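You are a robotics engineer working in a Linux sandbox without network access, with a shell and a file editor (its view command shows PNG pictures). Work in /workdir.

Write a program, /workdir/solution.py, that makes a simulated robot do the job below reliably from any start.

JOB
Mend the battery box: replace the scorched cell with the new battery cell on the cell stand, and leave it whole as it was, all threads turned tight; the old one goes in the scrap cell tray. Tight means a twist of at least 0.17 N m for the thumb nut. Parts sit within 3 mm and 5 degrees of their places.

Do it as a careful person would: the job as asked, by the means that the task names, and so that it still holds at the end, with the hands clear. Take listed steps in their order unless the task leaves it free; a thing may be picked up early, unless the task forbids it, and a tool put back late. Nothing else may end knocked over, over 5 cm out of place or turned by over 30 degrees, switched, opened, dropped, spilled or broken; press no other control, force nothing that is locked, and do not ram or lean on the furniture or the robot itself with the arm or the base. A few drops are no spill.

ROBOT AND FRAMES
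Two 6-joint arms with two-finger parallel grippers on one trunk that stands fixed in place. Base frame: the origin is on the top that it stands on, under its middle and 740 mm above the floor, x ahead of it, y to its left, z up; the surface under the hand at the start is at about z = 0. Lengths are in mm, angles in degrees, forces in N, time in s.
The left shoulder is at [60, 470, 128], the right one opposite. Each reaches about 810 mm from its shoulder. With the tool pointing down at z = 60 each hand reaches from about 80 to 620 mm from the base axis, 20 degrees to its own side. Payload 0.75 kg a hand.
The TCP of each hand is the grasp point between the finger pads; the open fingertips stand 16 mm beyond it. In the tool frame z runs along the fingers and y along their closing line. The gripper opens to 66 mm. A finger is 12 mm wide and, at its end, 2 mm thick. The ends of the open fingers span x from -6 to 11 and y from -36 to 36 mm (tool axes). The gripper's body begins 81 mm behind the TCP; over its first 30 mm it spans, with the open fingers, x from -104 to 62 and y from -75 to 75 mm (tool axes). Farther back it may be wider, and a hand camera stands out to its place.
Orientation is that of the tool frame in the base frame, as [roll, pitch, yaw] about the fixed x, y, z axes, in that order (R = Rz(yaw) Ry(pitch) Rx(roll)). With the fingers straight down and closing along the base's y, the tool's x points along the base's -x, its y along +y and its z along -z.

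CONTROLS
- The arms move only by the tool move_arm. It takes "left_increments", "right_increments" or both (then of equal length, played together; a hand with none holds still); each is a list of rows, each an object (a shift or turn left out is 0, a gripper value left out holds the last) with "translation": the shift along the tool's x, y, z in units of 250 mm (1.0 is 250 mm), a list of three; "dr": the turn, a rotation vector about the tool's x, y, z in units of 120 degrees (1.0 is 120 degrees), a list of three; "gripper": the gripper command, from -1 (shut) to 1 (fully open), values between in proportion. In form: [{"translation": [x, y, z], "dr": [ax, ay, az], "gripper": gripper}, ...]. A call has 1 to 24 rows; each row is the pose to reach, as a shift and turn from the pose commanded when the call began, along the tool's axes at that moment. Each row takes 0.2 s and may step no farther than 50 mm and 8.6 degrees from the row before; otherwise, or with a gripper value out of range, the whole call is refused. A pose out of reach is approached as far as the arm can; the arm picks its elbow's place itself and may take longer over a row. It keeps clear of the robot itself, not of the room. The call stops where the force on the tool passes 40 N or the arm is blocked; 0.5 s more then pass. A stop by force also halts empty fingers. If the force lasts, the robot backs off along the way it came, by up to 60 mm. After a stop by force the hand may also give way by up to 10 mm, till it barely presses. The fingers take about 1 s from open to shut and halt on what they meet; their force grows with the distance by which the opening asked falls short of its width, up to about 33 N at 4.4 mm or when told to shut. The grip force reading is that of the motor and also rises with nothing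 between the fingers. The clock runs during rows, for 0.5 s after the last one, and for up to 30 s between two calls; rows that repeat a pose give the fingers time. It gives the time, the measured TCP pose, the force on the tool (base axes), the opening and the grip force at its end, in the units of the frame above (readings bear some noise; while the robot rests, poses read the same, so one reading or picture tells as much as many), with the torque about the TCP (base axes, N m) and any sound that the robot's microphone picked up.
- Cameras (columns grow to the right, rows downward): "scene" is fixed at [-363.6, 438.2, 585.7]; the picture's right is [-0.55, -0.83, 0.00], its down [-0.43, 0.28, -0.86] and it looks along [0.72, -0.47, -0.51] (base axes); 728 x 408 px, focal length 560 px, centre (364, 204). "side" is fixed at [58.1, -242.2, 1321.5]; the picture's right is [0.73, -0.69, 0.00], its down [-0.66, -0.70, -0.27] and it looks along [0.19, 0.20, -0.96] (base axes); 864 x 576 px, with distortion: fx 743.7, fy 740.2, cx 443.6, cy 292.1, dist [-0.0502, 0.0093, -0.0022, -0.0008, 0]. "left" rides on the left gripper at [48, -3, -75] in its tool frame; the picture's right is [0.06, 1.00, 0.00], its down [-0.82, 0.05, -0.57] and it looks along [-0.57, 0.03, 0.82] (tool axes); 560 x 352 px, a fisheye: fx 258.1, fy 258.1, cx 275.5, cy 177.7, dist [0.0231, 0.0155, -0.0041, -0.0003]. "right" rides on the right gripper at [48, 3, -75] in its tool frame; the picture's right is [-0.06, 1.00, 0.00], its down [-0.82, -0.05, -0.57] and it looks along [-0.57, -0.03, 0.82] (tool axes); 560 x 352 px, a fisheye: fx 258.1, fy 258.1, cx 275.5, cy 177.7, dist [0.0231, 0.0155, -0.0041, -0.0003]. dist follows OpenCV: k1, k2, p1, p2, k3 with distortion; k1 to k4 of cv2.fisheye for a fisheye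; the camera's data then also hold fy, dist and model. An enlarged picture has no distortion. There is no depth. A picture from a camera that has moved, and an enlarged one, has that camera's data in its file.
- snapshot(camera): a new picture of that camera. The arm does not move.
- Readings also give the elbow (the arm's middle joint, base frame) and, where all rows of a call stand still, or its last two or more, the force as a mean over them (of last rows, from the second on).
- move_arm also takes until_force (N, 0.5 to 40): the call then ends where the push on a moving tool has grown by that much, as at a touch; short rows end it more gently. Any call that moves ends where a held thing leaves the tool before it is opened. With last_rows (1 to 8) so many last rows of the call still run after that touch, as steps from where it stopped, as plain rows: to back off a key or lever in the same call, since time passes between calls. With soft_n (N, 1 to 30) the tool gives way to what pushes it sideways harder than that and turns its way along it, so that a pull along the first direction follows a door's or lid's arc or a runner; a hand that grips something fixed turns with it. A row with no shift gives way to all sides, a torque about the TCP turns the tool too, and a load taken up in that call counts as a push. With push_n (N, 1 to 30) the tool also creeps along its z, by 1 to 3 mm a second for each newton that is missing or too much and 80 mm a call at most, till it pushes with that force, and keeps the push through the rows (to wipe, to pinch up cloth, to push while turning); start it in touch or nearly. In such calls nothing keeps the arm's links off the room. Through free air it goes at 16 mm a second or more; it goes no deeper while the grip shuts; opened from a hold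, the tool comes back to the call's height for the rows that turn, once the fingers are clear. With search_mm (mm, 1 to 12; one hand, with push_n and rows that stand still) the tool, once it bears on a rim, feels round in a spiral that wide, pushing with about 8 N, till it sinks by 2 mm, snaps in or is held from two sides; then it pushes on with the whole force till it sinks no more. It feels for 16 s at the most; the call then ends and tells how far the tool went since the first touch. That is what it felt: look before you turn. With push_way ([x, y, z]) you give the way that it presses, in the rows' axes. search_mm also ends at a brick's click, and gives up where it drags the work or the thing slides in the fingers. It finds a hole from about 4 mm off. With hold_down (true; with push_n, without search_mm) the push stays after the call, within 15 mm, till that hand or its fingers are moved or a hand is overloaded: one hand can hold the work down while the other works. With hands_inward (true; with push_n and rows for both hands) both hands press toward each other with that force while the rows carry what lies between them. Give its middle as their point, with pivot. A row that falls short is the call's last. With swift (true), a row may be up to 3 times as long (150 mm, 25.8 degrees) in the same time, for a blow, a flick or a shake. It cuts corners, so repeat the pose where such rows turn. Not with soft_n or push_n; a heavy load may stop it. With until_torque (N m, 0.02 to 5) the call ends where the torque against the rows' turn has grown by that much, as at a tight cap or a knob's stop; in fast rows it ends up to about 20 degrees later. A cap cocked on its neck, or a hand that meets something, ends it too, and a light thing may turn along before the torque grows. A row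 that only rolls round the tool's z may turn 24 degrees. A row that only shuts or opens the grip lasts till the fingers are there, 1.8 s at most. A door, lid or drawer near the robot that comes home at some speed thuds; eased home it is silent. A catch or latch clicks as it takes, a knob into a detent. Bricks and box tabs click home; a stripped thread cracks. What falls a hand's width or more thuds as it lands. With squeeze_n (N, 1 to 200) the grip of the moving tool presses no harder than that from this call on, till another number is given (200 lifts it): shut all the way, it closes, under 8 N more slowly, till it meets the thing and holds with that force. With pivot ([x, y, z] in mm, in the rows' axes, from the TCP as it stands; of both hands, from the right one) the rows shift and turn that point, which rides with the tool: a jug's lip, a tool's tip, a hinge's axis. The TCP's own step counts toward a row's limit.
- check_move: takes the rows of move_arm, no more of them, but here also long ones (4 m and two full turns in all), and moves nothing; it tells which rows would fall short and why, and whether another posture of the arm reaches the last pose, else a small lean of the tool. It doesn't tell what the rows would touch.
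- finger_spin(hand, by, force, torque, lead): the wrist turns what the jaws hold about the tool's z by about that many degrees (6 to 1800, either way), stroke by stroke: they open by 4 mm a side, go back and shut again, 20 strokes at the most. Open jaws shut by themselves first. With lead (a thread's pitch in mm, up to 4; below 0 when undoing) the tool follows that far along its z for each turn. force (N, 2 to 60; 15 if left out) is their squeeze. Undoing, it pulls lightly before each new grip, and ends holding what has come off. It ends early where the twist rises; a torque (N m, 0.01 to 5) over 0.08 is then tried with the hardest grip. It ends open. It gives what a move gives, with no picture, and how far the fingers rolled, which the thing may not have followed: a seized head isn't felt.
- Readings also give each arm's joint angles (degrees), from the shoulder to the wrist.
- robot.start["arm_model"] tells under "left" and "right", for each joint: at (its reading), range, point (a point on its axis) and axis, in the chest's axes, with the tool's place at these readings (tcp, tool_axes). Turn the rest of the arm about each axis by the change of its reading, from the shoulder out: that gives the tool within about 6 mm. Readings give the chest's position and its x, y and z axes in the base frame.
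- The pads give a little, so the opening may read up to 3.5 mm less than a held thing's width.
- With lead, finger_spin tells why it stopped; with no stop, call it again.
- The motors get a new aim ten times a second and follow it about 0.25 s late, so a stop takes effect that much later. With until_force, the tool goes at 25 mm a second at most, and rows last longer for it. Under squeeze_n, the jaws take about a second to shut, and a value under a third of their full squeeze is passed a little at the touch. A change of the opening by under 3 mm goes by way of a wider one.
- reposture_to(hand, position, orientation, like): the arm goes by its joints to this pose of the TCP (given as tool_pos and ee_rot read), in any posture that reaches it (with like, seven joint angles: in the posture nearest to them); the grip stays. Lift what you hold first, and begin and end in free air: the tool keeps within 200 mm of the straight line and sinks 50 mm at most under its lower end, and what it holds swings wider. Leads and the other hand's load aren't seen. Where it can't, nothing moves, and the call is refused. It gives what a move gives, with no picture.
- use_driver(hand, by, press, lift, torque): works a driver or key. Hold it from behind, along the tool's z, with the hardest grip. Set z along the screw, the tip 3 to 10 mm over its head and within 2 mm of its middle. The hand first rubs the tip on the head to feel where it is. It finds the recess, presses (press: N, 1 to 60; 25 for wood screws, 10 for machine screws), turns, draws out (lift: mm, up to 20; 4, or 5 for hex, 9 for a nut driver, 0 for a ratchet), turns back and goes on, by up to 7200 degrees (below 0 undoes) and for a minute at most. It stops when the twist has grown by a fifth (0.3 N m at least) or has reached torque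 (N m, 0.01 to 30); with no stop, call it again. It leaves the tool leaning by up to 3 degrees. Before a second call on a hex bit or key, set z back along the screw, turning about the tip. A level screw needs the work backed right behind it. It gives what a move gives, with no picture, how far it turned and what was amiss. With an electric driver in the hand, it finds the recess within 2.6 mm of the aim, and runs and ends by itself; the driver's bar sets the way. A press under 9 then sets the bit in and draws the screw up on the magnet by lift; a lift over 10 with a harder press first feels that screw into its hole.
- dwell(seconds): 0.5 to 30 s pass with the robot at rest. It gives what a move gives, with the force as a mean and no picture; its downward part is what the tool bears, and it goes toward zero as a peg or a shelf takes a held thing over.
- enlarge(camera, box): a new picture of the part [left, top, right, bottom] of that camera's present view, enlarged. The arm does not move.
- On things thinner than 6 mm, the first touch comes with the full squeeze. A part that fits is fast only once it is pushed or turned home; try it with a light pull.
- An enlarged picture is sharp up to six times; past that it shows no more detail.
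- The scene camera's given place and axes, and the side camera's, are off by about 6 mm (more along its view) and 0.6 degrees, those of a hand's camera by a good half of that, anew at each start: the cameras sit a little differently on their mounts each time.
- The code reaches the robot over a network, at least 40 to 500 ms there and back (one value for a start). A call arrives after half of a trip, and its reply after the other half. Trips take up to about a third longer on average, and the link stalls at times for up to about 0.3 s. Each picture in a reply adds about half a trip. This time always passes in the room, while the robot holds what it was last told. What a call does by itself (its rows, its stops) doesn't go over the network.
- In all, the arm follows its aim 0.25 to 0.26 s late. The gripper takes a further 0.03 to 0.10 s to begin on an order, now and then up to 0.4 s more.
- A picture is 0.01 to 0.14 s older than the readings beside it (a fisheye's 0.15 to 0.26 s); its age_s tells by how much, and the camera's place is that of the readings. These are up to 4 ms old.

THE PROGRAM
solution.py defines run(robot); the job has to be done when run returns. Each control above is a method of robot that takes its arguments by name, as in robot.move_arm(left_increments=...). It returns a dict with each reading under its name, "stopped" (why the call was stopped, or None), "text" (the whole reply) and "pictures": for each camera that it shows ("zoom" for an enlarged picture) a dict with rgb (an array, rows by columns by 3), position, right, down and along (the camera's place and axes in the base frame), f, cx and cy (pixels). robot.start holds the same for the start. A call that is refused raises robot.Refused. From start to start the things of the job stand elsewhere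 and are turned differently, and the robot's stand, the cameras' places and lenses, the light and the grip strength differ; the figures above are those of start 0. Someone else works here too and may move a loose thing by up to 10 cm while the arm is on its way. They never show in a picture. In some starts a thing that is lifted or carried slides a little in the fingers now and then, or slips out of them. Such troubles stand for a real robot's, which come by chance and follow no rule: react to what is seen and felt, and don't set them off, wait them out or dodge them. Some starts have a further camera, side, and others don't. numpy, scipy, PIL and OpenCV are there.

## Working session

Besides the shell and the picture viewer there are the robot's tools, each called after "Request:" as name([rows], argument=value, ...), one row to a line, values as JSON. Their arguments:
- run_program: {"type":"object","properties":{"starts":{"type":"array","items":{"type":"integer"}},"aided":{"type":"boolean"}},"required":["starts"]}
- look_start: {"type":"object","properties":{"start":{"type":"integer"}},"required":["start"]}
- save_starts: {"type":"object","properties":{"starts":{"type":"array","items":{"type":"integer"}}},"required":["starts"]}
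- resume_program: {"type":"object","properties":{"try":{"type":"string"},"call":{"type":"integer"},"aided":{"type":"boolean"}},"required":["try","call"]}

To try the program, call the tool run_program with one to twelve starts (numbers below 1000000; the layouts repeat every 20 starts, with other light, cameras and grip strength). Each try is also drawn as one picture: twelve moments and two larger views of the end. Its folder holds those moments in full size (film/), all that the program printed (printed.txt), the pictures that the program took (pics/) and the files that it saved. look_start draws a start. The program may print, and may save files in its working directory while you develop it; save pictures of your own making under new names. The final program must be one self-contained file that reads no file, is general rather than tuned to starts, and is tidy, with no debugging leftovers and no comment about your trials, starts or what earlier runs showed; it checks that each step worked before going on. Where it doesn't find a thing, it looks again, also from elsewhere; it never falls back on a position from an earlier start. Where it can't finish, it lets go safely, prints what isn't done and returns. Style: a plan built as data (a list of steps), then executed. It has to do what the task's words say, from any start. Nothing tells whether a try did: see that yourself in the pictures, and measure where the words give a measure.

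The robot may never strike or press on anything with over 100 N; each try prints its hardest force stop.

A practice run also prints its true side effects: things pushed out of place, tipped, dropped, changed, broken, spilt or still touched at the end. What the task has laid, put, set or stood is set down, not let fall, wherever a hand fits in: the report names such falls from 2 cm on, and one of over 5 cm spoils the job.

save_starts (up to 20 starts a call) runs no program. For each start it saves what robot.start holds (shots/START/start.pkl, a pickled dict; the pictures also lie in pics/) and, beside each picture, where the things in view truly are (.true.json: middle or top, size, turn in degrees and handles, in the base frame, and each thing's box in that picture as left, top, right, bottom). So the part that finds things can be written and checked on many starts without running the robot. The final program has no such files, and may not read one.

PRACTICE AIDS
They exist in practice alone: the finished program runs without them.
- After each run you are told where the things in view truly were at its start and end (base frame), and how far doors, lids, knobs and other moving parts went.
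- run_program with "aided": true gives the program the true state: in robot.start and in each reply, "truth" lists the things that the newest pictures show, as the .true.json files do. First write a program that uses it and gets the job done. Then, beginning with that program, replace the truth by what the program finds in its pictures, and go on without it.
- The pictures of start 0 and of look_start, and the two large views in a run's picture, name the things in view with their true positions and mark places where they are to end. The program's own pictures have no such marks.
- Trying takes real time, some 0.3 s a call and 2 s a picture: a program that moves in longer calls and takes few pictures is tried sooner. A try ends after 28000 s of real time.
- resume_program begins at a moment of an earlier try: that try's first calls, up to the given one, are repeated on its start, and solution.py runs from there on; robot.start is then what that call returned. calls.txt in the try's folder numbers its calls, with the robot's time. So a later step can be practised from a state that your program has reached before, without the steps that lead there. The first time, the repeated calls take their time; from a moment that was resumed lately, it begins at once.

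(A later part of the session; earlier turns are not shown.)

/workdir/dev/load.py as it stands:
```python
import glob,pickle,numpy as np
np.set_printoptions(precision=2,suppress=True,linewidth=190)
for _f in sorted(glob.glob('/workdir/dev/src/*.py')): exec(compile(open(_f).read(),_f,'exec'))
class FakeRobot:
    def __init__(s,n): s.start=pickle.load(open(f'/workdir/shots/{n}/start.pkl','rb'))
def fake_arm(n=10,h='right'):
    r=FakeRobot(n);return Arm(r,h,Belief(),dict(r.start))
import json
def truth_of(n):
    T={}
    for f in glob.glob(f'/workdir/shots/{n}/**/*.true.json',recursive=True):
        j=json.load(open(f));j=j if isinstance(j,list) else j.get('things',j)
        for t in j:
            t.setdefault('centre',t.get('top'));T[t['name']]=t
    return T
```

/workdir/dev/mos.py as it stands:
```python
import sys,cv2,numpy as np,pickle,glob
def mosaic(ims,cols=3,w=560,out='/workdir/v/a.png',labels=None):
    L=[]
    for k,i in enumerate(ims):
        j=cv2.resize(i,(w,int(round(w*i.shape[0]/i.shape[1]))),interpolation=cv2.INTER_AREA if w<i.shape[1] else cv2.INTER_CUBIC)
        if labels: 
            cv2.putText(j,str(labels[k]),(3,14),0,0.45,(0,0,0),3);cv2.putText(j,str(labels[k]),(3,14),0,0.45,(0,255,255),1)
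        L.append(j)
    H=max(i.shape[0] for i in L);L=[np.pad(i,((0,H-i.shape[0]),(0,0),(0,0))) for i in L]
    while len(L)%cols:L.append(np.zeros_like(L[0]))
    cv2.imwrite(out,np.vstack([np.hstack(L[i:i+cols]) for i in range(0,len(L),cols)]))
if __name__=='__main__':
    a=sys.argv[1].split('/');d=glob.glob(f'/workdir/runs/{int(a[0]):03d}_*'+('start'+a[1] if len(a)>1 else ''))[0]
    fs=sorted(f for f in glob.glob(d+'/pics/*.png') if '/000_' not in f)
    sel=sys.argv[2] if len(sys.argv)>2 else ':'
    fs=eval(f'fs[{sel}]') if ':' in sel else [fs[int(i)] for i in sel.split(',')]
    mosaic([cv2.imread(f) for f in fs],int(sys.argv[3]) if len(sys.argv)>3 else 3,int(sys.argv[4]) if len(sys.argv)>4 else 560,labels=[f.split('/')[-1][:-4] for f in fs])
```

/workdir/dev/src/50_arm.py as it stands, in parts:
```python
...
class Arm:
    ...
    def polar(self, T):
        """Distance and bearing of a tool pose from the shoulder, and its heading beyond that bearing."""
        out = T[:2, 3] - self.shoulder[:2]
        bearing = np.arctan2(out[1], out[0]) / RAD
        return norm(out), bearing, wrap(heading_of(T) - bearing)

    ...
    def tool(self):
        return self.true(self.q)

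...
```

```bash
        if arm.roll(STROKE, 23.5 if turns > 0.8 else 11.2, THREAD_PITCH * (turns > 0), until_torque=0.08):
            arm.roll(-arm.side * arm.command[5], jaws=(NUT.gape, None))
            return bench.note(nut, "box", at_height(bench.seat_of(nut), HOOD_TOP), [0.6, 0.6, 1.5, 0.2, 0.2, 0])
    arm.grip(NUT.gape)
    raise Trouble(f"the {nut.name} does not run down")


def twist_tight(bench, arm, nut):
    """Turns on in small steps until the wrist's torque, less its friction, shows the nut tight."""
    straddle(bench, arm, nut, offset=2.5)
    arm.roll(-30)
    idle = []
    for _ in range(6):
        arm.roll(3)
        idle.append(arm.torque)
    regrip(arm, arm.side * arm.command[5])
    twists = [0, 0]
    while sorted(twists)[-2] < TIGHT and len(twists) < 16 and arm.opening > NUT.width - 2:
        arm.roll(1 if twists[-1] > TIGHT else 3)
        twists.append(arm.torque - np.median(idle))
    arm.grip(NUT.gape)
    arm.move(raised(arm.tool, 35), pace=8)
    if sorted(twists)[-2] < TIGHT_ENOUGH:
        raise Trouble(f"the {nut.name} is not tight yet")


E
cat > src/80_plan.py <<'E'
# ---------------------------------------------------------------- the steps of the job
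# Each step can be run again after a trouble: it goes on from the state that the bench is in.

def withdraw(bench):
    for arm in bench.arms:
        bench.travel(arm, arm.home)


def box_views(bench):
    """Ever more pictures that may show the box."""
    fixed = [name for name in ("scene", "side") if name in bench.robot.start["pictures"]]
    for name in fixed:
        yield View(bench.robot.snapshot(camera=name)["pictures"][name])
    for arm in bench.arms:
        for station in arm.stations:
            bench.travel(arm, station, 66)
            yield arm.picture(lattice((-400, 40), (-250, 250), [200]), 1)


def find_box(bench, box):
    for view in box_views(bench):
        fits = [Fit(view, BOX.shapes, inv(view.T) @ T, np.diag(np.square([9, 9, 3, 0.5, 0.5, 6])), step=4)
                for _, T in search(BOX, [view], *WORK_AREA, count=24)]
        best = max(fits, key=lambda fit: fit.support * (fit.count > 200))
        if best.support > 0.65:
            T = view.T @ best.T
            return bench.note(box, "fixed", flat(*T[:2, 3], wrap(yaw_of(T), 180)))
    raise Trouble("the battery box is not seen")


def look_around(bench, box):
    """Each hand looks over the table from above, and learns its coarse errors from the sight of the box."""
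    bench.overviews.clear()
    for arm in bench.arms:
        arm.errors[:] = 0
        bench.belief.reset(arm, np.diag(ARM_SIGMA ** 2))
        bench.use(arm)
        bench.sight_fingers(arm)
        distance, bearing, _ = arm.polar(box.T)
        bench.travel(arm, arm.from_polar(max(distance - 200, 210), bearing, 0, arm.home[2, 3]), 66)
        if not (bench.look(arm, box, margin=1.8) and bench.look(arm, box)):
            raise Trouble(f"the {arm.name} hand does not see the box")
        for station in arm.stations:
            bench.travel(arm, station)
            bench.overview(arm)
            if abs(wrap(bearing - arm.polar(station)[1])) < 30:
                bench.look(arm, box)
    bench.relief = Relief.carved(bench.overview_pictures(), [box])


def calibrate(bench, box):
    """Each hand looks at the box from near by, in several postures."""
    for arm in bench.arms:
        bench.use(arm)
        seen = []
        for x, y, z, heading in ((0, -120, 220, 90), (-15, -60, 190, 30), (10, -80, 180, 120), (0, -70, 165, 90)):
            G = box.T @ pointing_down((x, y * arm.side, z), heading * arm.side)
            while not reaches(arm, G, 10) and arm.polar(G)[0] > 400:
                G = pose(-15 * rot_z(arm.polar(G)[1])[:, 0]) @ G
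            bench.travel(arm, G, 66)
            seen.append(bench.look(arm, box))
            bench.overview(arm)
        if sum(seen) < 3:
            raise Trouble(f"the {arm.name} hand loses sight of the box")


def take_stock(bench, box, *loose):
    """Notes the parts of the box, finds the loose things, and maps what else stands on the table."""
    views = bench.overview_pictures()
    bench.relief = Relief.carved(views, [box])
    for thing in loose:
        if not thing.place and not bench.find_in(thing, views, *WORK_AREA):
            bench.find(thing)
    bench.relief = Relief.carved(views, [box, *loose])
    bench.note(box, None)
    bench.note(bench.nest, "fixed", box.T)
    for thing in bench.things.values():
        if thing.seat is not None:
            seat = at_height(thing.seat, HOOD_TOP) if thing.kind is NUT else thing.seat
            bench.note(thing, "box", box.T @ seat, DRIFT["box"][0])


def take_off(bench, part):
    if part.place != "table":
        arm = bring(bench, part, bench.arms)
        set_down(bench, arm, free_spot(bench, arm, part, [arm]))


def tell_scorched(bench, old, new):
    """The scorched cell is the one whose sleeve is no longer purple."""
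    arm = bench.nearest_arm(bench.nest.T)
    bench.use(arm)
    sleeves = np.array([apply(bench.carrier.T @ T, lattice((-3, 3), (-3, 3), (25, 32, 39, 46))) for T in POCKETS])
    counts = np.zeros((2, len(POCKETS)))
    for x, y, z, heading in ((-40, -25, 150, 20), (-60, -60, 160, 50), (60, -60, 160, 130)):
        bench.travel(arm, bench.nest.T @ pointing_down((x, y * arm.side, z), heading * arm.side), 66)
        bench.expect(arm, bench.carrier)
        view = arm.picture(apply(inv(arm.tool), sleeves.reshape(-1, 3)))
        counts += np.sum(view.probe("purple", apply(inv(view.T), sleeves)), 2)
        purple = counts[1] / np.maximum(counts[0], 1)
        worst, next_worst = np.argsort(purple)[:2]
        if counts[0].min() >= 8 and purple[worst] < purple[next_worst] - 0.3:
            old.seat = new.seat = POCKETS[worst]
            return bench.note(old, "box", bench.seat_of(old), DRIFT["box"][0])
    raise Trouble("no cell looks scorched")


def scrap(bench, cell, tray):
    if not tray.place:
        bench.find(tray)
    arms = [arm for arm in bench.arms if best_turn(bench, arm, cell, tray.T) is not None]
    arm = bring(bench, cell, arms)
    spot = best_turn(bench, arm, cell, raised(tray.T, TRAY_FLOOR))
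    bench.travel(arm, raised(spot, 80) @ inv(cell.T) @ pose((40, 0, 0)))
    bench.expect(arm, tray)
    set_down(bench, arm, best_turn(bench, arm, cell, raised(tray.T, TRAY_FLOOR)), "tray")


def put_in(bench, part):
    arms = [arm for arm in bench.arms if reaches_seat(bench, arm, part)]
    arm = bring(bench, part, arms)
    insert(bench, arm, part)
    check_seated(bench, arm, part, bench.seat_of(part))


def tighten(bench, nut):
    arm = bench.nearest_arm(nut.T)
    bench.use(arm)
    if nut.T[2, 3] > HOOD_TOP + 0.8:
        run_down(bench, arm, nut)
    twist_tight(bench, arm, nut)
    check_seated(bench, arm, nut, at_height(bench.seat_of(nut), HOOD_TOP))


PLAN = [
    ("raise the hands", withdraw),
    ("find the battery box", find_box, "box"),
    ("look over the table", look_around, "box"),
    ("set the hands true by the box", calibrate, "box"),
    ("find the new cell and the scrap tray", take_stock, "box", "tray", "new cell"),
    ("take off the left thumb nut", take_off, "left nut"),
    ("take off the right thumb nut", take_off, "right nut"),
    ("take off the hood", take_off, "hood"),
    ("take off the board", take_off, "board"),
    ("take off the contact bar", take_off, "bar"),
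    ("take off the spacer", take_off, "spacer"),
    ("tell which cell is scorched", tell_scorched, "scorched cell", "new cell"),
    ("put the scorched cell in the scrap tray", scrap, "scorched cell", "tray"),
    ("put in the new cell", put_in, "new cell"),
    ("put back the spacer", put_in, "spacer"),
    ("put back the contact bar", put_in, "bar"),
    ("put back the board", put_in, "board"),
    ("put back the hood", put_in, "hood"),
    ("put on the right thumb nut", put_in, "right nut"),
    ("tighten the right thumb nut", tighten, "right nut"),
    ("put on the left thumb nut", put_in, "left nut"),
    ("tighten the left thumb nut", tighten, "left nut"),
    ("take the hands clear", withdraw),
]
ATTEMPTS = 5


def attempt(bench, title, action, *names):
    for _ in range(ATTEMPTS):
        try:
            action(bench, *(bench.things[name] for name in names))
            return True
        except (Trouble, bench.robot.Refused) as trouble:
            print(f"{title}: {trouble}")
    return False


def lay_aside(bench):
    for arm in bench.arms:
        if arm.held:
            set_down(bench, arm, free_spot(bench, arm, arm.held, [arm]))


def run(robot):
    bench = Bench(robot)
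    for done, step in enumerate(PLAN):
        if not attempt(bench, *step):
            attempt(bench, "set down what is held", lay_aside)
            attempt(bench, *PLAN[-1])
            print("Not done:", "; ".join(title for title, *_ in PLAN[done:-1]))
            return
    print("Done: the cell is replaced, the box closed and both nuts are tight.")
E
python3 - <<'E'
p='src/30_parts.py';s=open(p).read()
s=s.replace("ROD_Y, ROD_TOP, POCKET_TOP, HOOD_TOP = 66.0, 111.0, 24.0, 101.15","ROD_Y, ROD_TOP, POCKET_TOP, HOOD_TOP, TRAY_FLOOR = 66.0, 111.0, 24.0, 101.15, 3.0")
s=s.replace("        self.round = size[0] == size[1]\n","        self.round, self.gape = size[0] == size[1], width + 20\n")
s=s.rstrip('\n')+'''

# Each thing with its seat on the carrier; a nut's is where its thread takes.
INVENTORY = [
    ("box", BOX, None), ("nest", NEST, None), ("carrier", CARRIER, pose()), ("tray", TRAY, None),
    ("new cell", NEW_CELL, None), ("scorched cell", OLD_CELL, None),
    ("spacer", SPACER, pose((0, 0, 68))), ("bar", BAR, pose((0, 0, 80))), ("board", BOARD, pose((0, 0, 88))),
    ("hood", HOOD, pose((0, 0, POCKET_TOP))),
    ("left nut", NUT, pose((0, ROD_Y, HOOD_TOP + THREAD_TURNS * THREAD_PITCH))),
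    ("right nut", NUT, pose((0, -ROD_Y, HOOD_TOP + THREAD_TURNS * THREAD_PITCH))),
]


'''
open(p,'w').write(s)
p='src/55_relief.py';s=open(p).read()
s=s.replace('''class Relief:''','''WORK_AREA = (200, 0), 420                              # middle and half width of what the hands reach
TRAVEL_HEIGHT, HEADROOM = 90.0, 15.0                   # kept over the table, and over what stands on it
POLE_FOOT, POLE_RADIUS, POLE_SLOPE = 45.0, 25.0, -0.58  # the robot's own camera pole, which leans back


class Relief:''',1)
open(p,'w').write(s)
p='src/50_arm.py';s=open(p).read()
s=s.replace('''        self.held = None
''','''        self.stations = [self.from_polar(210, self.side * bearing, 0, 312) for bearing in (110, 75, 40, 5)]
        self.home, self.held = self.stations[-1], None
''',1)
open(p,'w').write(s)
p='src/40_vision.py';s=open(p).read()
s=s.replace('''    def visible(self, T):
        eye = inv(T)[:3, 3]
        P, D = outline(self.shapes, eye, self.step)
        X = apply(T, P)
        keep = (X[:, 2] > 10) & self.view.shows(self.view.pixels(X))
        P, D, X = P[keep], D[keep], X[keep]
        keep = ~hidden(self.shapes, eye, P)
        for shapes, S in self.screens:
            keep &= ~hidden(shapes, inv(S)[:3, 3], apply(inv(S), X))
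        return P[keep], D[keep]
''','''    def unscreened(self, X):
        keep = np.ones(len(X), bool)
        for shapes, S in self.screens:
            keep &= ~hidden(shapes, inv(S)[:3, 3], apply(inv(S), X))
        return keep

    def shows(self, kind):
        """Whether what was found has the colour of this kind of part."""
        if not kind.colour:
            return True
        X = apply(self.T, kind.spots)
        seen, match = self.view.probe(kind.colour, X[self.unscreened(X)])
        return match.sum() >= 0.4 * seen.sum()

    def visible(self, T):
        eye = inv(T)[:3, 3]
        P, D = outline(self.shapes, eye, self.step)
        X = apply(T, P)
        keep = (X[:, 2] > 10) & self.view.shows(self.view.pixels(X))
        P, D, X = P[keep], D[keep], X[keep]
        keep = ~hidden(self.shapes, eye, P) & self.unscreened(X)
        return P[keep], D[keep]
''')
open(p,'w').write(s)
E
cat > debug.py <<'E'


# ======== development wrapper ========
import pickle, time, traceback, sys
np.set_printoptions(precision=1, suppress=True, linewidth=200)
_LOG=[];_PICS=[];_B={};_depth=[0]
def _t(): return _B['b'].arms[0].readings['t'] if 'b' in _B else 0
def _log(*a):
    _LOG.append('%6.1f c%-4d'%(_t(),_B.get('calls',0))+'  '*_depth[0]+' '.join(str(x) for x in a))
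_TN={'hood':'battery hood','board':'board','bar':'bar','spacer':'spacer','new cell':'battery cell','scorched cell':'scorched','left nut':'nut','right nut':'nut','carrier':'carrier','tray':'tray','box':'battery hood'}
def _truth(th):
    c=apply(th.world,(0,0,th.kind.height/2));L=[t for t in _B.get('truth') or [] if _TN.get(th.name,'?') in t['name'] and 'centre' in t]
    if not L: return ''
    t=min(L,key=lambda t:norm(c-t['centre']))
    if th.name=='box': _B['off']=np.r_[(c-t['centre'])[:2],0]
    return 'TRUE %s tilt %s yaw %s d %s'%(np.array(t['centre']),t.get('tilt'),t.get('yaw'),c-_B.get('off',0)-t['centre'])
class _Robot:
    def __init__(s,r): s._r=r;s.start=r.start;s.Refused=r.Refused
    def __getattr__(s,n):
        def f(**k):
            r=getattr(s._r,n)(**k);_B['calls']=_B.get('calls',0)+1
            if r.get('pictures'): _B['truth']=r.get('truth')
            ex=[l for l in r['text'].split('\n') if any(w in l.lower() for w in('sound','thud','crack','click','heard'))]
            if ex or r.get('stopped'): _log('!!',n,r.get('stopped'),ex)
            return r
        return f
_vi=View.__init__
def _view_init(s,p):
    _vi(s,p);s.n=len(_PICS);_PICS.append(dict(jpg=cv2.imencode('.jpg',s.rgb[:,:,::-1],[1,92])[1],fits=[],tag='',cam={k:v for k,v in p.items() if k!='rgb'},view=s))
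    if len(_PICS)>1: _close(_PICS[-2])
def _close(e):
    v=e.pop('view',None)
    if v is not None: e['free']=cv2.imencode('.png',v.free)[1];e['T']=v.T
View.__init__=_view_init
_fi=Fit.__init__;_F=[]
def _fit_init(s,view,*a,**k):
    _fi(s,view,*a,**k);_F.append(s);del _F[:-4]
Fit.__init__=_fit_init
_me=Bench.measure
def _measure(s,arm,th,view,*a,**k):
    _F.clear();r=_me(s,arm,th,view,*a,**k);e=_PICS[view.n];e['tag']+=' '+th.name+('' if r else '!')
    f=_F[-1] if _F[-1].support>_F[0].support+.08 else _F[0]
    e['fits'].append(view.pixels(apply(f.T,f.visible(f.T)[0])).astype(np.float16))
    e.setdefault('cases',[]).append(dict(name=th.name,place=th.place,start=f.start,covs=[x.cov for x in _F],screens=[(t.name,inv(view.T)@t.world) for t in s.things.values() if t.place and t is not th],ok=r))
    _log('p%d'%view.n,arm.name[0],th.name,th.place,'ok' if r else 'FAIL','/'.join('%.2f'%x.support for x in _F),'n%d'%f.count,f.shift,'at',th.world[:3,3],'tilt %.1f'%tilt_of(th.world),('in %s'%th.T[:3,3] if th.holder else ''),_truth(th))
    return r
Bench.measure=_measure
_mv=Arm.move
def _move(s,*w,**k):
    try: _mv(s,*w,**k)
    finally: _log('mv',s.name[0],w[-1][:3,3],'h%.0f'%heading_of(w[-1]),'err',s.tool[:3,3]-w[-1][:3,3],'F%.1f'%s.push,'o%.1f'%s.opening,('top %.0f'%max(x[2,3] for x in w) if len(w)>1 else ''),'T' if k.get('touching') else '')
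Arm.move=_move
_ro=Arm.roll
def _roll(s,angle,*a,**k):
    r=_ro(s,angle,*a,**k);_log('roll %.0f q6 %.0f'%(angle,s.q[5]),s.tool[:3,3],'M%.2f F%.1f o%.1f g%.0f'%(s.torque,s.push,s.opening,s.readings[s.name+'_finger_force']));return r
Arm.roll=_roll
def _trace(f,name):
    def g(*a,**k):
        _log('>',name,*[x.name for x in a if hasattr(x,'name')]);_depth[0]+=1
        try: return f(*a,**k)
        except Trouble as e:
            if not hasattr(e,'seen'): e.seen=1;_log('TROUBLE',e)
            raise
        finally: _depth[0]-=1
    return g
for _n in 'straddle take_hold let_go draw_out set_down insert sight_rods unscrew run_down twist_tight press stand_up'.split():
    if _n in globals(): globals()[_n]=_trace(globals()[_n],_n)
for _n in ('find','find_in'): setattr(Bench,_n,_trace(getattr(Bench,_n),_n))
_se=search
def search(*a,**k):
    r=_se(*a,**k);_log('search',['p%d'%v.n for v in a[1]][:2],[(round(float(s),2),T[:2,3].round().tolist(),round(yaw_of(T)),round(tilt_of(T))) for s,T in r[:3]]);return r
_at=attempt;_STATES={}
def _state(b):
    return dict(calls=_B.get('calls',0),cov=b.belief.cov.copy(),relief=b.relief.heights.copy(),arms=[(a.errors.copy(),a.mount,a.command.copy()) for a in b.arms],off=_B.get('off',0),
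        things={n:(t.T,t.place,t.holder and t.holder.name,t.seat) for n,t in b.things.items()},standing=b.standing(0).heights)
def attempt(b,title,*a):
    _B['b']=b;_STATES[title]=_state(b);_log('==',title,'cpu %.0f'%time.process_time());r=_at(b,title,*a);_save()
    if title==globals().get('STOP_AFTER'): raise SystemError('stop')
    return r
def _save():
    open('log.txt','w').write('\n'.join(_LOG)+'\n')
_run=run
def run(robot):
    try: _run(_Robot(robot))
    except SystemError: pass
    except Exception: _log(traceback.format_exc());print(traceback.format_exc()[-700:])
    finally:
        _STATES['end']=_state(_B['b']);_save()
        for e in _PICS:_close(e)
        pickle.dump(_PICS,open('pics.pkl','wb'));pickle.dump(_STATES,open('states.pkl','wb'));print('t',_t(),'calls',_B['calls'],'pics',len(_PICS))
E
cat > mk.sh <<'E'
#!/bin/bash
# mk.sh [extra python line]  -> debug build ; mk.sh final -> clean build
cd /workdir
if [ "$1" = final ]; then cat dev/src/*.py > solution.py; else (cat dev/src/*.py dev/debug.py; echo "$1") > solution.py; fi
python3 -c "import ast;ast.parse(open('solution.py').read());exec(open('solution.py').read())" && wc -l solution.py
E
chmod +x mk.sh; ./mk.sh "STOP_AFTER='find the new cell and the scrap tray'"
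cat > sh.py <<'E'
# sh.py RUN[/start] sel cols w [raw]
import sys,pickle,glob,cv2,numpy as np
from mos import mosaic
a=sys.argv[1].split('/');d=glob.glob(f'/workdir/runs/{int(a[0]):03d}_*'+('start'+a[1] if len(a)>1 else ''))[0]
L=pickle.load(open(d+'/pics.pkl','rb'));I=list(range(len(L)));sel=sys.argv[2]
I=eval(f'I[{sel}]') if ':' in sel else [int(i) for i in sel.split(',')]
ims=[]
for i in I:
    e=L[i];im=cv2.imdecode(e['jpg'],1)
    if len(sys.argv)<6:
        cv2.drawContours(im,cv2.findContours(cv2.imdecode(e['free'],0),cv2.RETR_LIST,cv2.CHAIN_APPROX_NONE)[0],-1,(255,128,0))
        for uv,c in zip(e['fits'],[(0,0,255),(255,0,255),(0,255,255),(255,255,0)]*4):
            uv=np.round(uv).astype(int);im[uv[:,1],uv[:,0]]=c;im[uv[:,1]+1,uv[:,0]]=c
    ims.append(im)
mosaic(ims,int(sys.argv[3]) if len(sys.argv)>3 else 3,int(sys.argv[4]) if len(sys.argv)>4 else 560,labels=[f"{i}{L[i]['tag']}" for i in I])
E
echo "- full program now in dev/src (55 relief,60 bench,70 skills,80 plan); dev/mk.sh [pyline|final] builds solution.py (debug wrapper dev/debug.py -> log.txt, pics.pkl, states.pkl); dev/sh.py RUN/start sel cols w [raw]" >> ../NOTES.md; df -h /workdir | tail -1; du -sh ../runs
```

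```text
1573 solution.py
/dev/vda        252G  2.1G   80G   3% /
610M	../runs
```

Request:
run_program(starts=[7,8,18,5], aided=true)

```text
start 7: the program ran to its end; ended at 209 s after 125 calls; force stops 0; side effects: none; picture: runs/017_start7/film.png
truly, at the start (base frame, mm): battery cell middle [53.0, -131.0, 33.0], turned 78.0 degrees; battery hood middle [160.0, -90.0, 63.0], turned -90.0 degrees; thumb nut middle [160.0, -24.0, 109.0], turned -90.0 degrees; thumb nut middle [160.0, -156.0, 109.0], turned -90.0 degrees; scrap cell tray top [140.0, 240.0, 3.0], turned -90.0 degrees; battery box leaflet middle [360.0, -179.0, 133.0], turned -74.0 degrees; cell stand middle [100.0, -330.0, 9.0], turned -90.0 degrees; cell carrier middle [160.0, -90.0, 60.0], turned -90.0 degrees; scrap cell tray middle [140.0, 240.0, 15.0], turned -90.0 degrees; fan yoke middle [305.0, 845.0, 56.0], turned -90.0 degrees
truly, at the end (base frame, mm): battery cell middle [53.0, -131.0, 33.0], turned 78.0 degrees; battery hood middle [160.0, -90.0, 63.0], turned -90.0 degrees; thumb nut middle [160.0, -24.0, 109.0], turned -90.0 degrees; thumb nut middle [160.0, -156.0, 109.0], turned -90.0 degrees; scrap cell tray top [140.0, 240.0, 3.0], turned -90.0 degrees; cell carrier middle [160.0, -90.0, 60.0], turned -90.0 degrees; cell stand middle [100.0, -330.0, 9.0], turned -90.0 degrees; battery box leaflet middle [360.0, -179.0, 133.0], turned -74.0 degrees; steel weight middle [-115.0, 110.0, 10.0], turned -92.0 degrees; scrap cell tray middle [140.0, 240.0, 15.0], turned -90.0 degrees
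t 208.6 calls 125 pics 45

start 8: the program ran to its end; ended at 13 s after 11 calls; force stops 0; side effects: none; picture: runs/017_start8/film.png
truly, at the start (base frame, mm): battery cell middle [233.0, -103.0, 33.0], turned 39.0 degrees; battery hood middle [110.0, -40.0, 63.0], turned -90.0 degrees; thumb nut middle [110.0, 26.0, 109.0], turned -90.0 degrees; thumb nut middle [110.0, -106.0, 109.0], turned -90.0 degrees; scrap cell tray top [90.0, 290.0, 3.0], turned -90.0 degrees; battery box leaflet middle [373.0, -171.0, 133.0], turned -92.0 degrees; cell carrier middle [110.0, -40.0, 60.0], turned -90.0 degrees; scrap cell tray middle [90.0, 290.0, 15.0], turned -90.0 degrees
truly, at the end (base frame, mm): battery cell middle [233.0, -103.0, 33.0], turned 39.0 degrees; battery hood middle [110.0, -40.0, 63.0], turned -90.0 degrees; thumb nut middle [110.0, 26.0, 109.0], turned -90.0 degrees; thumb nut middle [110.0, -106.0, 109.0], turned -90.0 degrees; scrap cell tray top [90.0, 290.0, 3.0], turned -90.0 degrees; battery box leaflet middle [373.0, -171.0, 133.0], turned -92.0 degrees; cell carrier middle [110.0, -40.0, 60.0], turned -90.0 degrees; scrap cell tray middle [90.0, 290.0, 15.0], turned -90.0 degrees; cell stand middle [50.0, -280.0, 9.0], turned -90.0 degrees
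truly, parts that move: window handle turns from 0 (shut) to 90 (open) degrees: 0 at the start, 0 to 0 on the way, 0 at the end
raise the hands: the left hand has no free way to [269. 452. 312.]
raise the hands: the left hand has no free way to [269. 452. 312.]
raise the hands: the left hand has no free way to [269. 452. 312.]
raise the hands: the left hand has no free way to [269. 452. 312.]
raise the hands: the left hand has no free way to [269. 452. 312.]
take the hands clear: the left hand has no free way to [269. 452. 312.]
take the hands clear: the left hand has no free way to [269. 452. 312.]
take the hands clear: the left hand has no free way to [269. 452. 312.]
take the hands clear: the left hand has no free way to [269. 452. 312.]
take the hands clear: the left hand has no free way to [269. 452. 312.]
Not done: raise the hands; find the battery box; look over the table; set the hands true by the box; find the new cell and the scrap tray; take off the left thumb nut; take off the right thumb nut; take off the hood; take off the board; take off the contact bar; take off the spacer; tell which cell is scorched; put the scorched cell in the scrap tray; put in the new cell; put back the spacer; put back the contact bar; put back the board; put back the hood; put on the right thumb nut; tighten the right thumb nut; put on the left thumb nut; tighten the left thumb nut
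t 13.3 calls 11 pics 2

start 18: the program ran to its end; ended at 178 s after 121 calls; force stops 0; side effects: none; picture: runs/017_start18/film.png
truly, at the start (base frame, mm): battery cell middle [180.0, -148.0, 33.0], turned 8.0 degrees; battery hood middle [210.0, 10.0, 63.0], turned -90.0 degrees; thumb nut middle [210.0, 76.0, 109.0], turned -90.0 degrees; thumb nut middle [210.0, -56.0, 109.0], turned -90.0 degrees; scrap cell tray top [309.0, 50.0, 3.0], turned -94.0 degrees; battery box leaflet middle [501.0, 65.0, 133.0], turned -85.0 degrees; scrap cell tray middle [309.0, 50.0, 15.0], turned -94.0 degrees; cell carrier middle [210.0, 10.0, 60.0], turned -90.0 degrees; cell stand middle [150.0, -230.0, 9.0], turned -90.0 degrees
truly, at the end (base frame, mm): battery cell middle [180.0, -148.0, 33.0], turned 8.0 degrees; battery hood middle [210.0, 10.0, 63.0], turned -90.0 degrees; thumb nut middle [210.0, 76.0, 109.0], turned -90.0 degrees; thumb nut middle [210.0, -56.0, 109.0], turned -90.0 degrees; scrap cell tray top [309.0, 50.0, 3.0], turned -94.0 degrees; cell stand middle [150.0, -230.0, 9.0], turned -90.0 degrees; cell carrier middle [210.0, 10.0, 60.0], turned -90.0 degrees; scrap cell tray middle [309.0, 50.0, 15.0], turned -94.0 degrees; battery box leaflet middle [501.0, 65.0, 133.0], turned -85.0 degrees
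t 177.5 calls 121 pics 44

start 5: the program ran to its end; ended at 16 s after 11 calls; force stops 0; side effects: none; picture: runs/017_start5/film.png
truly, at the start (base frame, mm): battery cell middle [115.0, -69.0, 33.0], turned -177.0 degrees; battery hood middle [210.0, -90.0, 63.0], turned -90.0 degrees; thumb nut middle [210.0, -24.0, 109.0], turned -90.0 degrees; thumb nut middle [210.0, -156.0, 109.0], turned -90.0 degrees; scrap cell tray top [190.0, 240.0, 3.0], turned -90.0 degrees; battery box leaflet middle [417.0, -230.0, 133.0], turned -110.0 degrees; cell carrier middle [210.0, -90.0, 60.0], turned -90.0 degrees; cell stand middle [150.0, -330.0, 9.0], turned -90.0 degrees; scrap cell tray middle [190.0, 240.0, 15.0], turned -90.0 degrees; steel weight middle [-65.0, 110.0, 10.0], turned -92.0 degrees
truly, at the end (base frame, mm): battery cell middle [115.0, -69.0, 33.0], turned -177.0 degrees; battery hood middle [210.0, -90.0, 63.0], turned -90.0 degrees; thumb nut middle [210.0, -24.0, 109.0], turned -90.0 degrees; thumb nut middle [210.0, -156.0, 109.0], turned -90.0 degrees; scrap cell tray top [190.0, 240.0, 3.0], turned -90.0 degrees; cell carrier middle [210.0, -90.0, 60.0], turned -90.0 degrees; battery box leaflet middle [417.0, -230.0, 133.0], turned -110.0 degrees; scrap cell tray middle [190.0, 240.0, 15.0], turned -90.0 degrees; cell stand middle [150.0, -330.0, 9.0], turned -90.0 degrees; steel weight middle [-65.0, 110.0, 10.0], turned -92.0 degrees
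raise the hands: the left hand has no free way to [269. 452. 312.]
raise the hands: the left hand has no free way to [269. 452. 312.]
raise the hands: the left hand has no free way to [269. 452. 312.]
raise the hands: the left hand has no free way to [269. 452. 312.]
raise the hands: the left hand has no free way to [269. 452. 312.]
take the hands clear: the left hand has no free way to [269. 452. 312.]
take the hands clear: the left hand has no free way to [269. 452. 312.]
take the hands clear: the left hand has no free way to [269. 452. 312.]
take the hands clear: the left hand has no free way to [269. 452. 312.]
take the hands clear: the left hand has no free way to [269. 452. 312.]
Not done: raise the hands; find the battery box; look over the table; set the hands true by the box; find the new cell and the scrap tray; take off the left thumb nut; take off the right thumb nut; take off the hood; take off the board; take off the contact bar; take off the spacer; tell which cell is scorched; put the scorched cell in the scrap tray; put in the new cell; put back the spacer; put back the contact bar; put back the board; put back the hood; put on the right thumb nut; tighten the right thumb nut; put on the left thumb nut; tighten the left thumb nut
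t 15.6 calls 11 pics 2
```

```bash
cd /workdir && cut -c1-200 runs/017_start7/log.txt; cd dev; python3 -c "
from load import *
for n in range(20):
  print(n,[ (np.round(a.polar(a.tool)),a.tool[:3,3].round(),a.q[4].round()) for a in (fake_arm(n,'left'),fake_arm(n,'right'))])
" | sed 's/array//g; s/np.float64//g'
```

```text
   0.0 c0   == raise the hands cpu 1
   1.6 c1   mv r [ 301.  -352.4  311.2] h0 err [ 0.5  0.2 -3.8] F-7.9 o66.0  
   3.8 c2   mv r [ 269.2 -451.7  312. ] h5 err [-1.9  0.   3.8] F5.6 o66.0 top 312 
   5.6 c3   mv l [396.  469.6 311. ] h-0 err [ 0.3 -0.  -2.3] F-7.2 o66.0  
   8.0 c4   mv l [269.2 451.7 312. ] h-5 err [-2.5 -0.   3.4] F4.3 o66.0 top 312 
   8.0 c4   == find the battery box cpu 1
   8.0 c5   search ['p2'] [(0.92, [160.0, -80.0], 0, 0), (0.76, [160.0, -140.0], 0, 0), (0.65, [160.0, -44.0], 0, 0)]
   8.0 c5   == look over the table cpu 4
  24.2 c12  mv r [ 112.  -266.5  312. ] h76 err [ 1.9  1.3 -2.2] F1.3 o66.0 top 315 
  25.6 c14  p5 r box fixed ok 0.85/0.85 n694 [-30.   32.3  14.7   4.2   1.1   2.6] at [158.2 -86.1   0. ] tilt 0.0  TRUE [160. -90.  63.] tilt 0 yaw -90.0 d [ 0.   0.  -4.5]
  28.1 c16  p6 r box fixed ok 0.89/0.89 n987 [ 0.7  1.4 -1.3  0.1 -0.   0. ] at [158.2 -86.1   0. ] tilt 0.0  TRUE [160. -90.  63.] tilt 0 yaw -90.0 d [ 0.   0.  -4.5]
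  31.2 c17  mv r [ -11.8 -272.7  312. ] h110 err [-1.5 -3.6  0.5] F5.6 o66.0 top 313 
  35.4 c20  mv r [ 114.4 -267.2  312. ] h75 err [-1.3  0.2 -5.5] F-7.5 o66.0 top 312 
  38.4 c24  p9 r box fixed ok 0.92/0.92 n992 [ 1.5  1.7 -0.5  0.1 -0.1 -0.2] at [158.2 -86.1   0. ] tilt 0.0  TRUE [160. -90.  63.] tilt 0 yaw -90.0 d [ 0.   0.  -4.5]
  41.7 c25  mv r [ 220.9 -335.   312. ] h40 err [-1.9 -1.7  0.8] F-6.4 o66.0 top 312 
  46.7 c28  mv r [ 269.2 -451.7  312. ] h5 err [ 2.   1.2 -4.4] F-5.2 o66.0 top 313 
  60.3 c37  mv l [123.4 110.9 312. ] h-80 err [-2.   0.2 -9.4] F-5.0 o66.0 top 314 
  61.5 c39  p14 l box fixed ok 0.85/0.85 n704 [ 5.1  3.7 -5.7  1.3 -1.1 -1.5] at [158.2 -86.1   0. ] tilt 0.0  TRUE [160. -90.  63.] tilt 0 yaw -90.0 d [ 0.   0.  -4.5]
  64.2 c41  p15 l box fixed ok 0.91/0.91 n1010 [-0.1 -0.1 -0.4  0.   0.  -0. ] at [158.2 -86.1   0. ] tilt 0.0  TRUE [160. -90.  63.] tilt 0 yaw -90.0 d [ 0.   0.  -4.5]
  66.3 c42  mv l [116.7 113.  311.5] h-79 err [ 0.3 -0.4 -1.1] F-6.8 o66.0  
  69.3 c43  mv l [-11.8 272.7 312. ] h-110 err [0.5 1.8 1.4] F6.4 o66.0 top 312 
  73.5 c46  mv l [114.4 267.2 312. ] h-75 err [-1.1 -1.8 -3.5] F-3.8 o66.0 top 313 
  76.5 c50  p18 l box fixed ok 0.90/0.90 n1087 [-0.3 -1.  -0.  -0.1 -0.1 -0. ] at [158.2 -86.1   0. ] tilt 0.0  TRUE [160. -90.  63.] tilt 0 yaw -90.0 d [ 0.   0.  -4.5]
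  80.0 c51  mv l [220.9 335.  312. ] h-40 err [-0.3  3.   1.5] F4.4 o66.0 top 312 
  85.0 c54  mv l [269.2 451.7 312. ] h-5 err [ 1.3  0.1 -3.8] F-4.6 o66.0 top 313 
  86.5 c56  == set the hands true by the box cpu 9
  92.9 c57  mv r [ 158.6 -206.1  220. ] h90 err [ 3.6  0.5 -2. ] F3.6 o66.0 top 300 
  94.2 c59  p21 r box fixed ok 0.84/0.84 n698 [ 3.6 -2.4 -1.4  0.  -0.1 -0.2] at [158.2 -86.1   0. ] tilt 0.0  TRUE [160. -90.  63.] tilt 0 yaw -90.0 d [ 0.   0.  -4.5]
  99.9 c62  mv r [ 143.4 -146.1  190. ] h30 err [ 1.4 -2.  -1.2] F-4.1 o66.0 top 213 
 101.3 c64  p23 r box fixed ok 0.92/0.92 n597 [ 2.1 -0.5  0.1 -0.2  0.  -0.2] at [158.2 -86.1   0. ] tilt 0.0  TRUE [160. -90.  63.] tilt 0 yaw -90.0 d [ 0.   0.  -4.5]
 108.3 c67  mv r [ 168.5 -166.   180. ] h120 err [-0.6  1.2  2.4] F4.1 o66.0 top 188 
 109.6 c69  p25 r box fixed ok 0.79/0.79 n823 [ 0.5 -0.5 -0.2  0.  -0.1  0.1] at [158.2 -86.1   0. ] tilt 0.0  TRUE [160. -90.  63.] tilt 0 yaw -90.0 d [ 0.   0.  -4.5]
 114.5 c72  mv r [ 158.4 -156.1  165. ] h90 err [ 0.5  0.6 -2.4] F3.8 o66.0 top 176 
 115.9 c74  p27 r box fixed ok 0.88/0.88 n648 [ 0.7 -0.1 -0.2 -0.  -0.  -0. ] at [158.2 -86.1   0. ] tilt 0.0  TRUE [160. -90.  63.] tilt 0 yaw -90.0 d [ 0.   0.  -4.5]
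 125.7 c78  mv r [ 269.2 -451.7  312. ] h5 err [-2.5 -1.5 -0.3] F-5.1 o66.0 top 312 
 130.6 c79  mv l [157.7  33.9 220. ] h-90 err [ 0.3  0.1 -6.9] F-5.6 o66.0 top 303 
 132.0 c81  p29 l box fixed ok 0.86/0.86 n711 [ 1.2 -0.2 -0.1 -0.1  0.   0.2] at [158.2 -86.1   0. ] tilt 0.0  TRUE [160. -90.  63.] tilt 0 yaw -90.0 d [ 0.   0.  -4.5]
 138.0 c84  mv l [142.9 -26.1 190. ] h-30 err [ 2.8  0.1 -0.8] F-5.3 o66.0 top 210 
 139.4 c86  p31 l box fixed ok 0.91/0.91 n600 [ 0.4  1.  -0.4  0.2  0.1  0.3] at [158.2 -86.1   0. ] tilt 0.0  TRUE [160. -90.  63.] tilt 0 yaw -90.0 d [ 0.   0.  -4.5]
 146.3 c89  mv l [167.9  -6.  180. ] h-120 err [-0.3 -1.4  0.2] F2.4 o66.0 top 189 
 147.6 c91  p33 l box fixed ok 0.84/0.84 n823 [ 0.3 -0.6  0.3 -0.1  0.  -0. ] at [158.2 -86.1   0. ] tilt 0.0  TRUE [160. -90.  63.] tilt 0 yaw -90.0 d [ 0.   0.  -4.5]
 152.5 c94  mv l [157.9 -16.1 165. ] h-90 err [-1.   0.8 -2.5] F-1.0 o66.0 top 175 
 153.8 c96  p35 l box fixed ok 0.86/0.86 n651 [ 0.   0.1 -0.1  0.   0.   0.1] at [158.2 -86.1   0. ] tilt 0.0  TRUE [160. -90.  63.] tilt 0 yaw -90.0 d [ 0.   0.  -4.5]
 155.8 c98  == find the new cell and the scrap tray cpu 12
 155.8 c98  > find_in tray
 155.8 c98    search ['p7', 'p8'] [(0.32, [144.0, 228.0], -7, 0), (0.25, [120.0, 264.0], 0, 0), (0.24, [128.0, 196.0], 7, 0)]
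 158.7 c100   p37 l tray table FAIL 0.19/0.18 n82 [ 1.3  2.7  0.   0.   0.  -2.2] at [144. 228.   0.] tilt 0.0  TRUE [140. 240.  15.] tilt 0 yaw -90.0 d [  5.8 -15.9   0. ]
 158.7 c100 > find tray
 163.2 c101   mv l [128.6 272.4 193.8] h-71 err [0.2 1.3 2. ] F2.2 o66.0 top 194 
 164.2 c102   mv l [128.6 272.4 190. ] h-71 err [-0.6  0.2 -1.9] F3.5 o66.0  
 165.6 c104   > find_in tray
 165.6 c104     search ['p38'] [(0.25, [132.0, 192.0], -75, 0), (0.22, [192.0, 224.0], 0, 0), (0.21, [120.0, 224.0], 68, 0)]
 167.2 c105   mv l [127.8 272.3 193.8] h-71 err [-1.   0.7  0.3] F-5.0 o66.0  
 169.6 c106   mv l [161.4 302.1 240. ] h-95 err [-0.7  0.5  0.8] F-6.1 o66.0 top 240 
 170.9 c108   > find_in tray
 170.9 c108     search ['p39'] [(0.3, [148.0, 252.0], -7, 0), (0.25, [144.0, 200.0], -7, 0), (0.25, [112.0, 200.0], -75, 0)]
 174.7 c109   mv l [ 84.4 275.4 240. ] h-47 err [ 1.8 -1.  -0.8] F2.8 o66.0 top 241 
 175.9 c111   > find_in tray
 175.9 c111     search ['p40'] [(0.25, [120.0, 232.0], 0, 0), (0.22, [128.0, 192.0], 7, 0), (0.21, [120.0, 280.0], 0, 0)]
 184.1 c113   mv r [ -11.8 -272.7  312. ] h110 err [ 1.8  4.9 -2.1] F5.1 o66.0 top 312 
 185.4 c115   > find_in tray
 185.4 c115     search ['p41'] [(0.11, [84.0, 272.0], 0, 0), (0.08, [80.0, 240.0], 0, 0), (0.07, [128.0, 264.0], 0, 0)]
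 189.2 c116   mv r [ 114.4 -267.2  312. ] h75 err [ 0.2 -6.5 -2.6] F2.1 o66.0 top 312 
 190.5 c118   > find_in tray
 190.5 c118     search ['p42'] [(0.53, [148.0, 240.0], 0, 0), (0.42, [148.0, 208.0], -75, 0), (0.4, [116.0, 220.0], 38, 0)]
 196.2 c119     mv r [ 269.2 -451.7  312. ] h5 err [ 2.1  2.1 -4.7] F-6.0 o66.0 top 312 
 197.7 c121     p43 l tray table ok 0.74/0.76 n366 [-12.5   2.2  -1.7   0.2  -0.1   0.2] at [135.9 240.3  -0. ] tilt 0.1  TRUE [140. 240.  15.] tilt 0 yaw -90.0 d [-2.2 -3.7 -0. ]
 197.7 c121 > find_in new cell
 197.7 c121   search ['p7', 'p8'] [(0.76, [52.0, -128.0], 0, 0), (0.02, [48.0, -160.0], 0, 0), (0.02, [544.0, 152.0], 0, 0)]
 203.1 c122   mv l [269.2 451.7 312. ] h-5 err [-0.6 -0.5 -4.6] F-6.0 o66.0 top 312 
 207.3 c123   mv r [  52.8 -164.   144. ] h91 err [ 6.7  1.2 -5.1] F4.0 o66.0 top 296 
 208.6 c125   p44 r new cell table ok 0.83/0.82 n376 [-0.1  1.4  3.   0.8  0.1  0.1] at [  52.4 -130.3    0. ] tilt 0.1  TRUE [  53. -131.   33.] tilt 0 yaw 78.0 d [ 1.2 -3.2 -0.5]
0 [(([415., -60.,  60.]), ([267., 111., 290.]), (108.0)), (([402.,  51., -50.]), ([ 315., -159.,  243.]), (97.0))]
1 [(([470., -53.,  53.]), ([341.,  93., 241.]), (104.0)), (([427.,  52., -51.]), ([ 326., -135.,  277.]), (106.0))]
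2 [(([404., -51.,  50.]), ([316., 158., 243.]), (97.0)), (([490.,  55., -54.]), ([345., -71., 241.]), (109.0))]
3 [(([414., -51.,  51.]), ([321., 149., 243.]), (98.0)), (([424.,  51., -51.]), ([ 324., -139.,  243.]), (98.0))]
4 [(([337.,   0.,  -0.]), ([397., 470., 300.]), (105.0)), (([315.,  28., -28.]), ([ 337., -320.,  308.]), (106.0))]
5 [(([504., -63.,  63.]), ([288.,  20., 240.]), (113.0)), (([349.,  39., -38.]), ([ 333., -253.,  244.]), (94.0))]
6 [(([503., -63.,  63.]), ([287.,  21., 240.]), (113.0)), (([332.,  49., -49.]), ([ 278., -219.,  314.]), (107.0))]
7 [(([336.,  -0.,  -0.]), ([396., 470., 266.]), (98.0)), (([268.,  26., -26.]), ([ 301., -352.,  272.]), (99.0))]
8 [(([476., -54.,  53.]), ([342.,  87., 241.]), (105.0)), (([335.,   0.,  -0.]), ([ 395., -469.,  234.]), (92.0))]
9 [(([336.,   0.,  -0.]), ([396., 472., 270.]), (99.0)), (([331.,  38., -38.]), ([ 322., -267.,  276.]), (100.0))]
10 [(([459., -53.,  53.]), ([337., 104., 241.]), (103.0)), (([422.,  51., -51.]), ([ 323., -140.,  242.]), (98.0))]
11 [(([505., -55.,  55.]), ([349.,  55., 241.]), (114.0)), (([294.,  36., -36.]), ([ 297., -296.,  307.]), (105.0))]
12 [(([448., -61.,  61.]), ([278.,  78., 270.]), (107.0)), (([372.,  50., -49.]), ([ 300., -186.,  243.]), (95.0))]
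13 [(([506., -55.,  55.]), ([349.,  54., 241.]), (114.0)), (([316.,  30., -30.]), ([ 333., -311.,  289.]), (102.0))]
14 [(([466., -53.,  53.]), ([340.,  97., 241.]), (104.0)), (([379.,  50., -50.]), ([ 305., -180.,  294.]), (106.0))]
15 [(([412., -51.,  51.]), ([320., 150., 243.]), (97.0)), (([428.,  52., -51.]), ([ 326., -134.,  242.]), (99.0))]
16 [(([504., -63.,  63.]), ([287.,  20., 241.]), (113.0)), (([328.,  38., -37.]), ([ 319., -270.,  244.]), (93.0))]
17 [(([505., -63.,  63.]), ([288.,  19., 241.]), (113.0)), (([349.,  39., -38.]), ([ 333., -253.,  244.]), (94.0))]
18 [(([446., -52.,  52.]), ([333., 118., 241.]), (101.0)), (([412.,  51., -51.]), ([ 320., -150.,  266.]), (102.0))]
19 [(([478., -54.,  53.]), ([343.,  84., 241.]), (106.0)), (([362.,  39., -39.]), ([ 341., -241.,  243.]), (94.0))]
```

```bash
cd /workdir/dev; python3 sh.py 17/7 7,8,10,11,17,22,37,38,39,42,43,44 4 450
```

```text
(no output)
```

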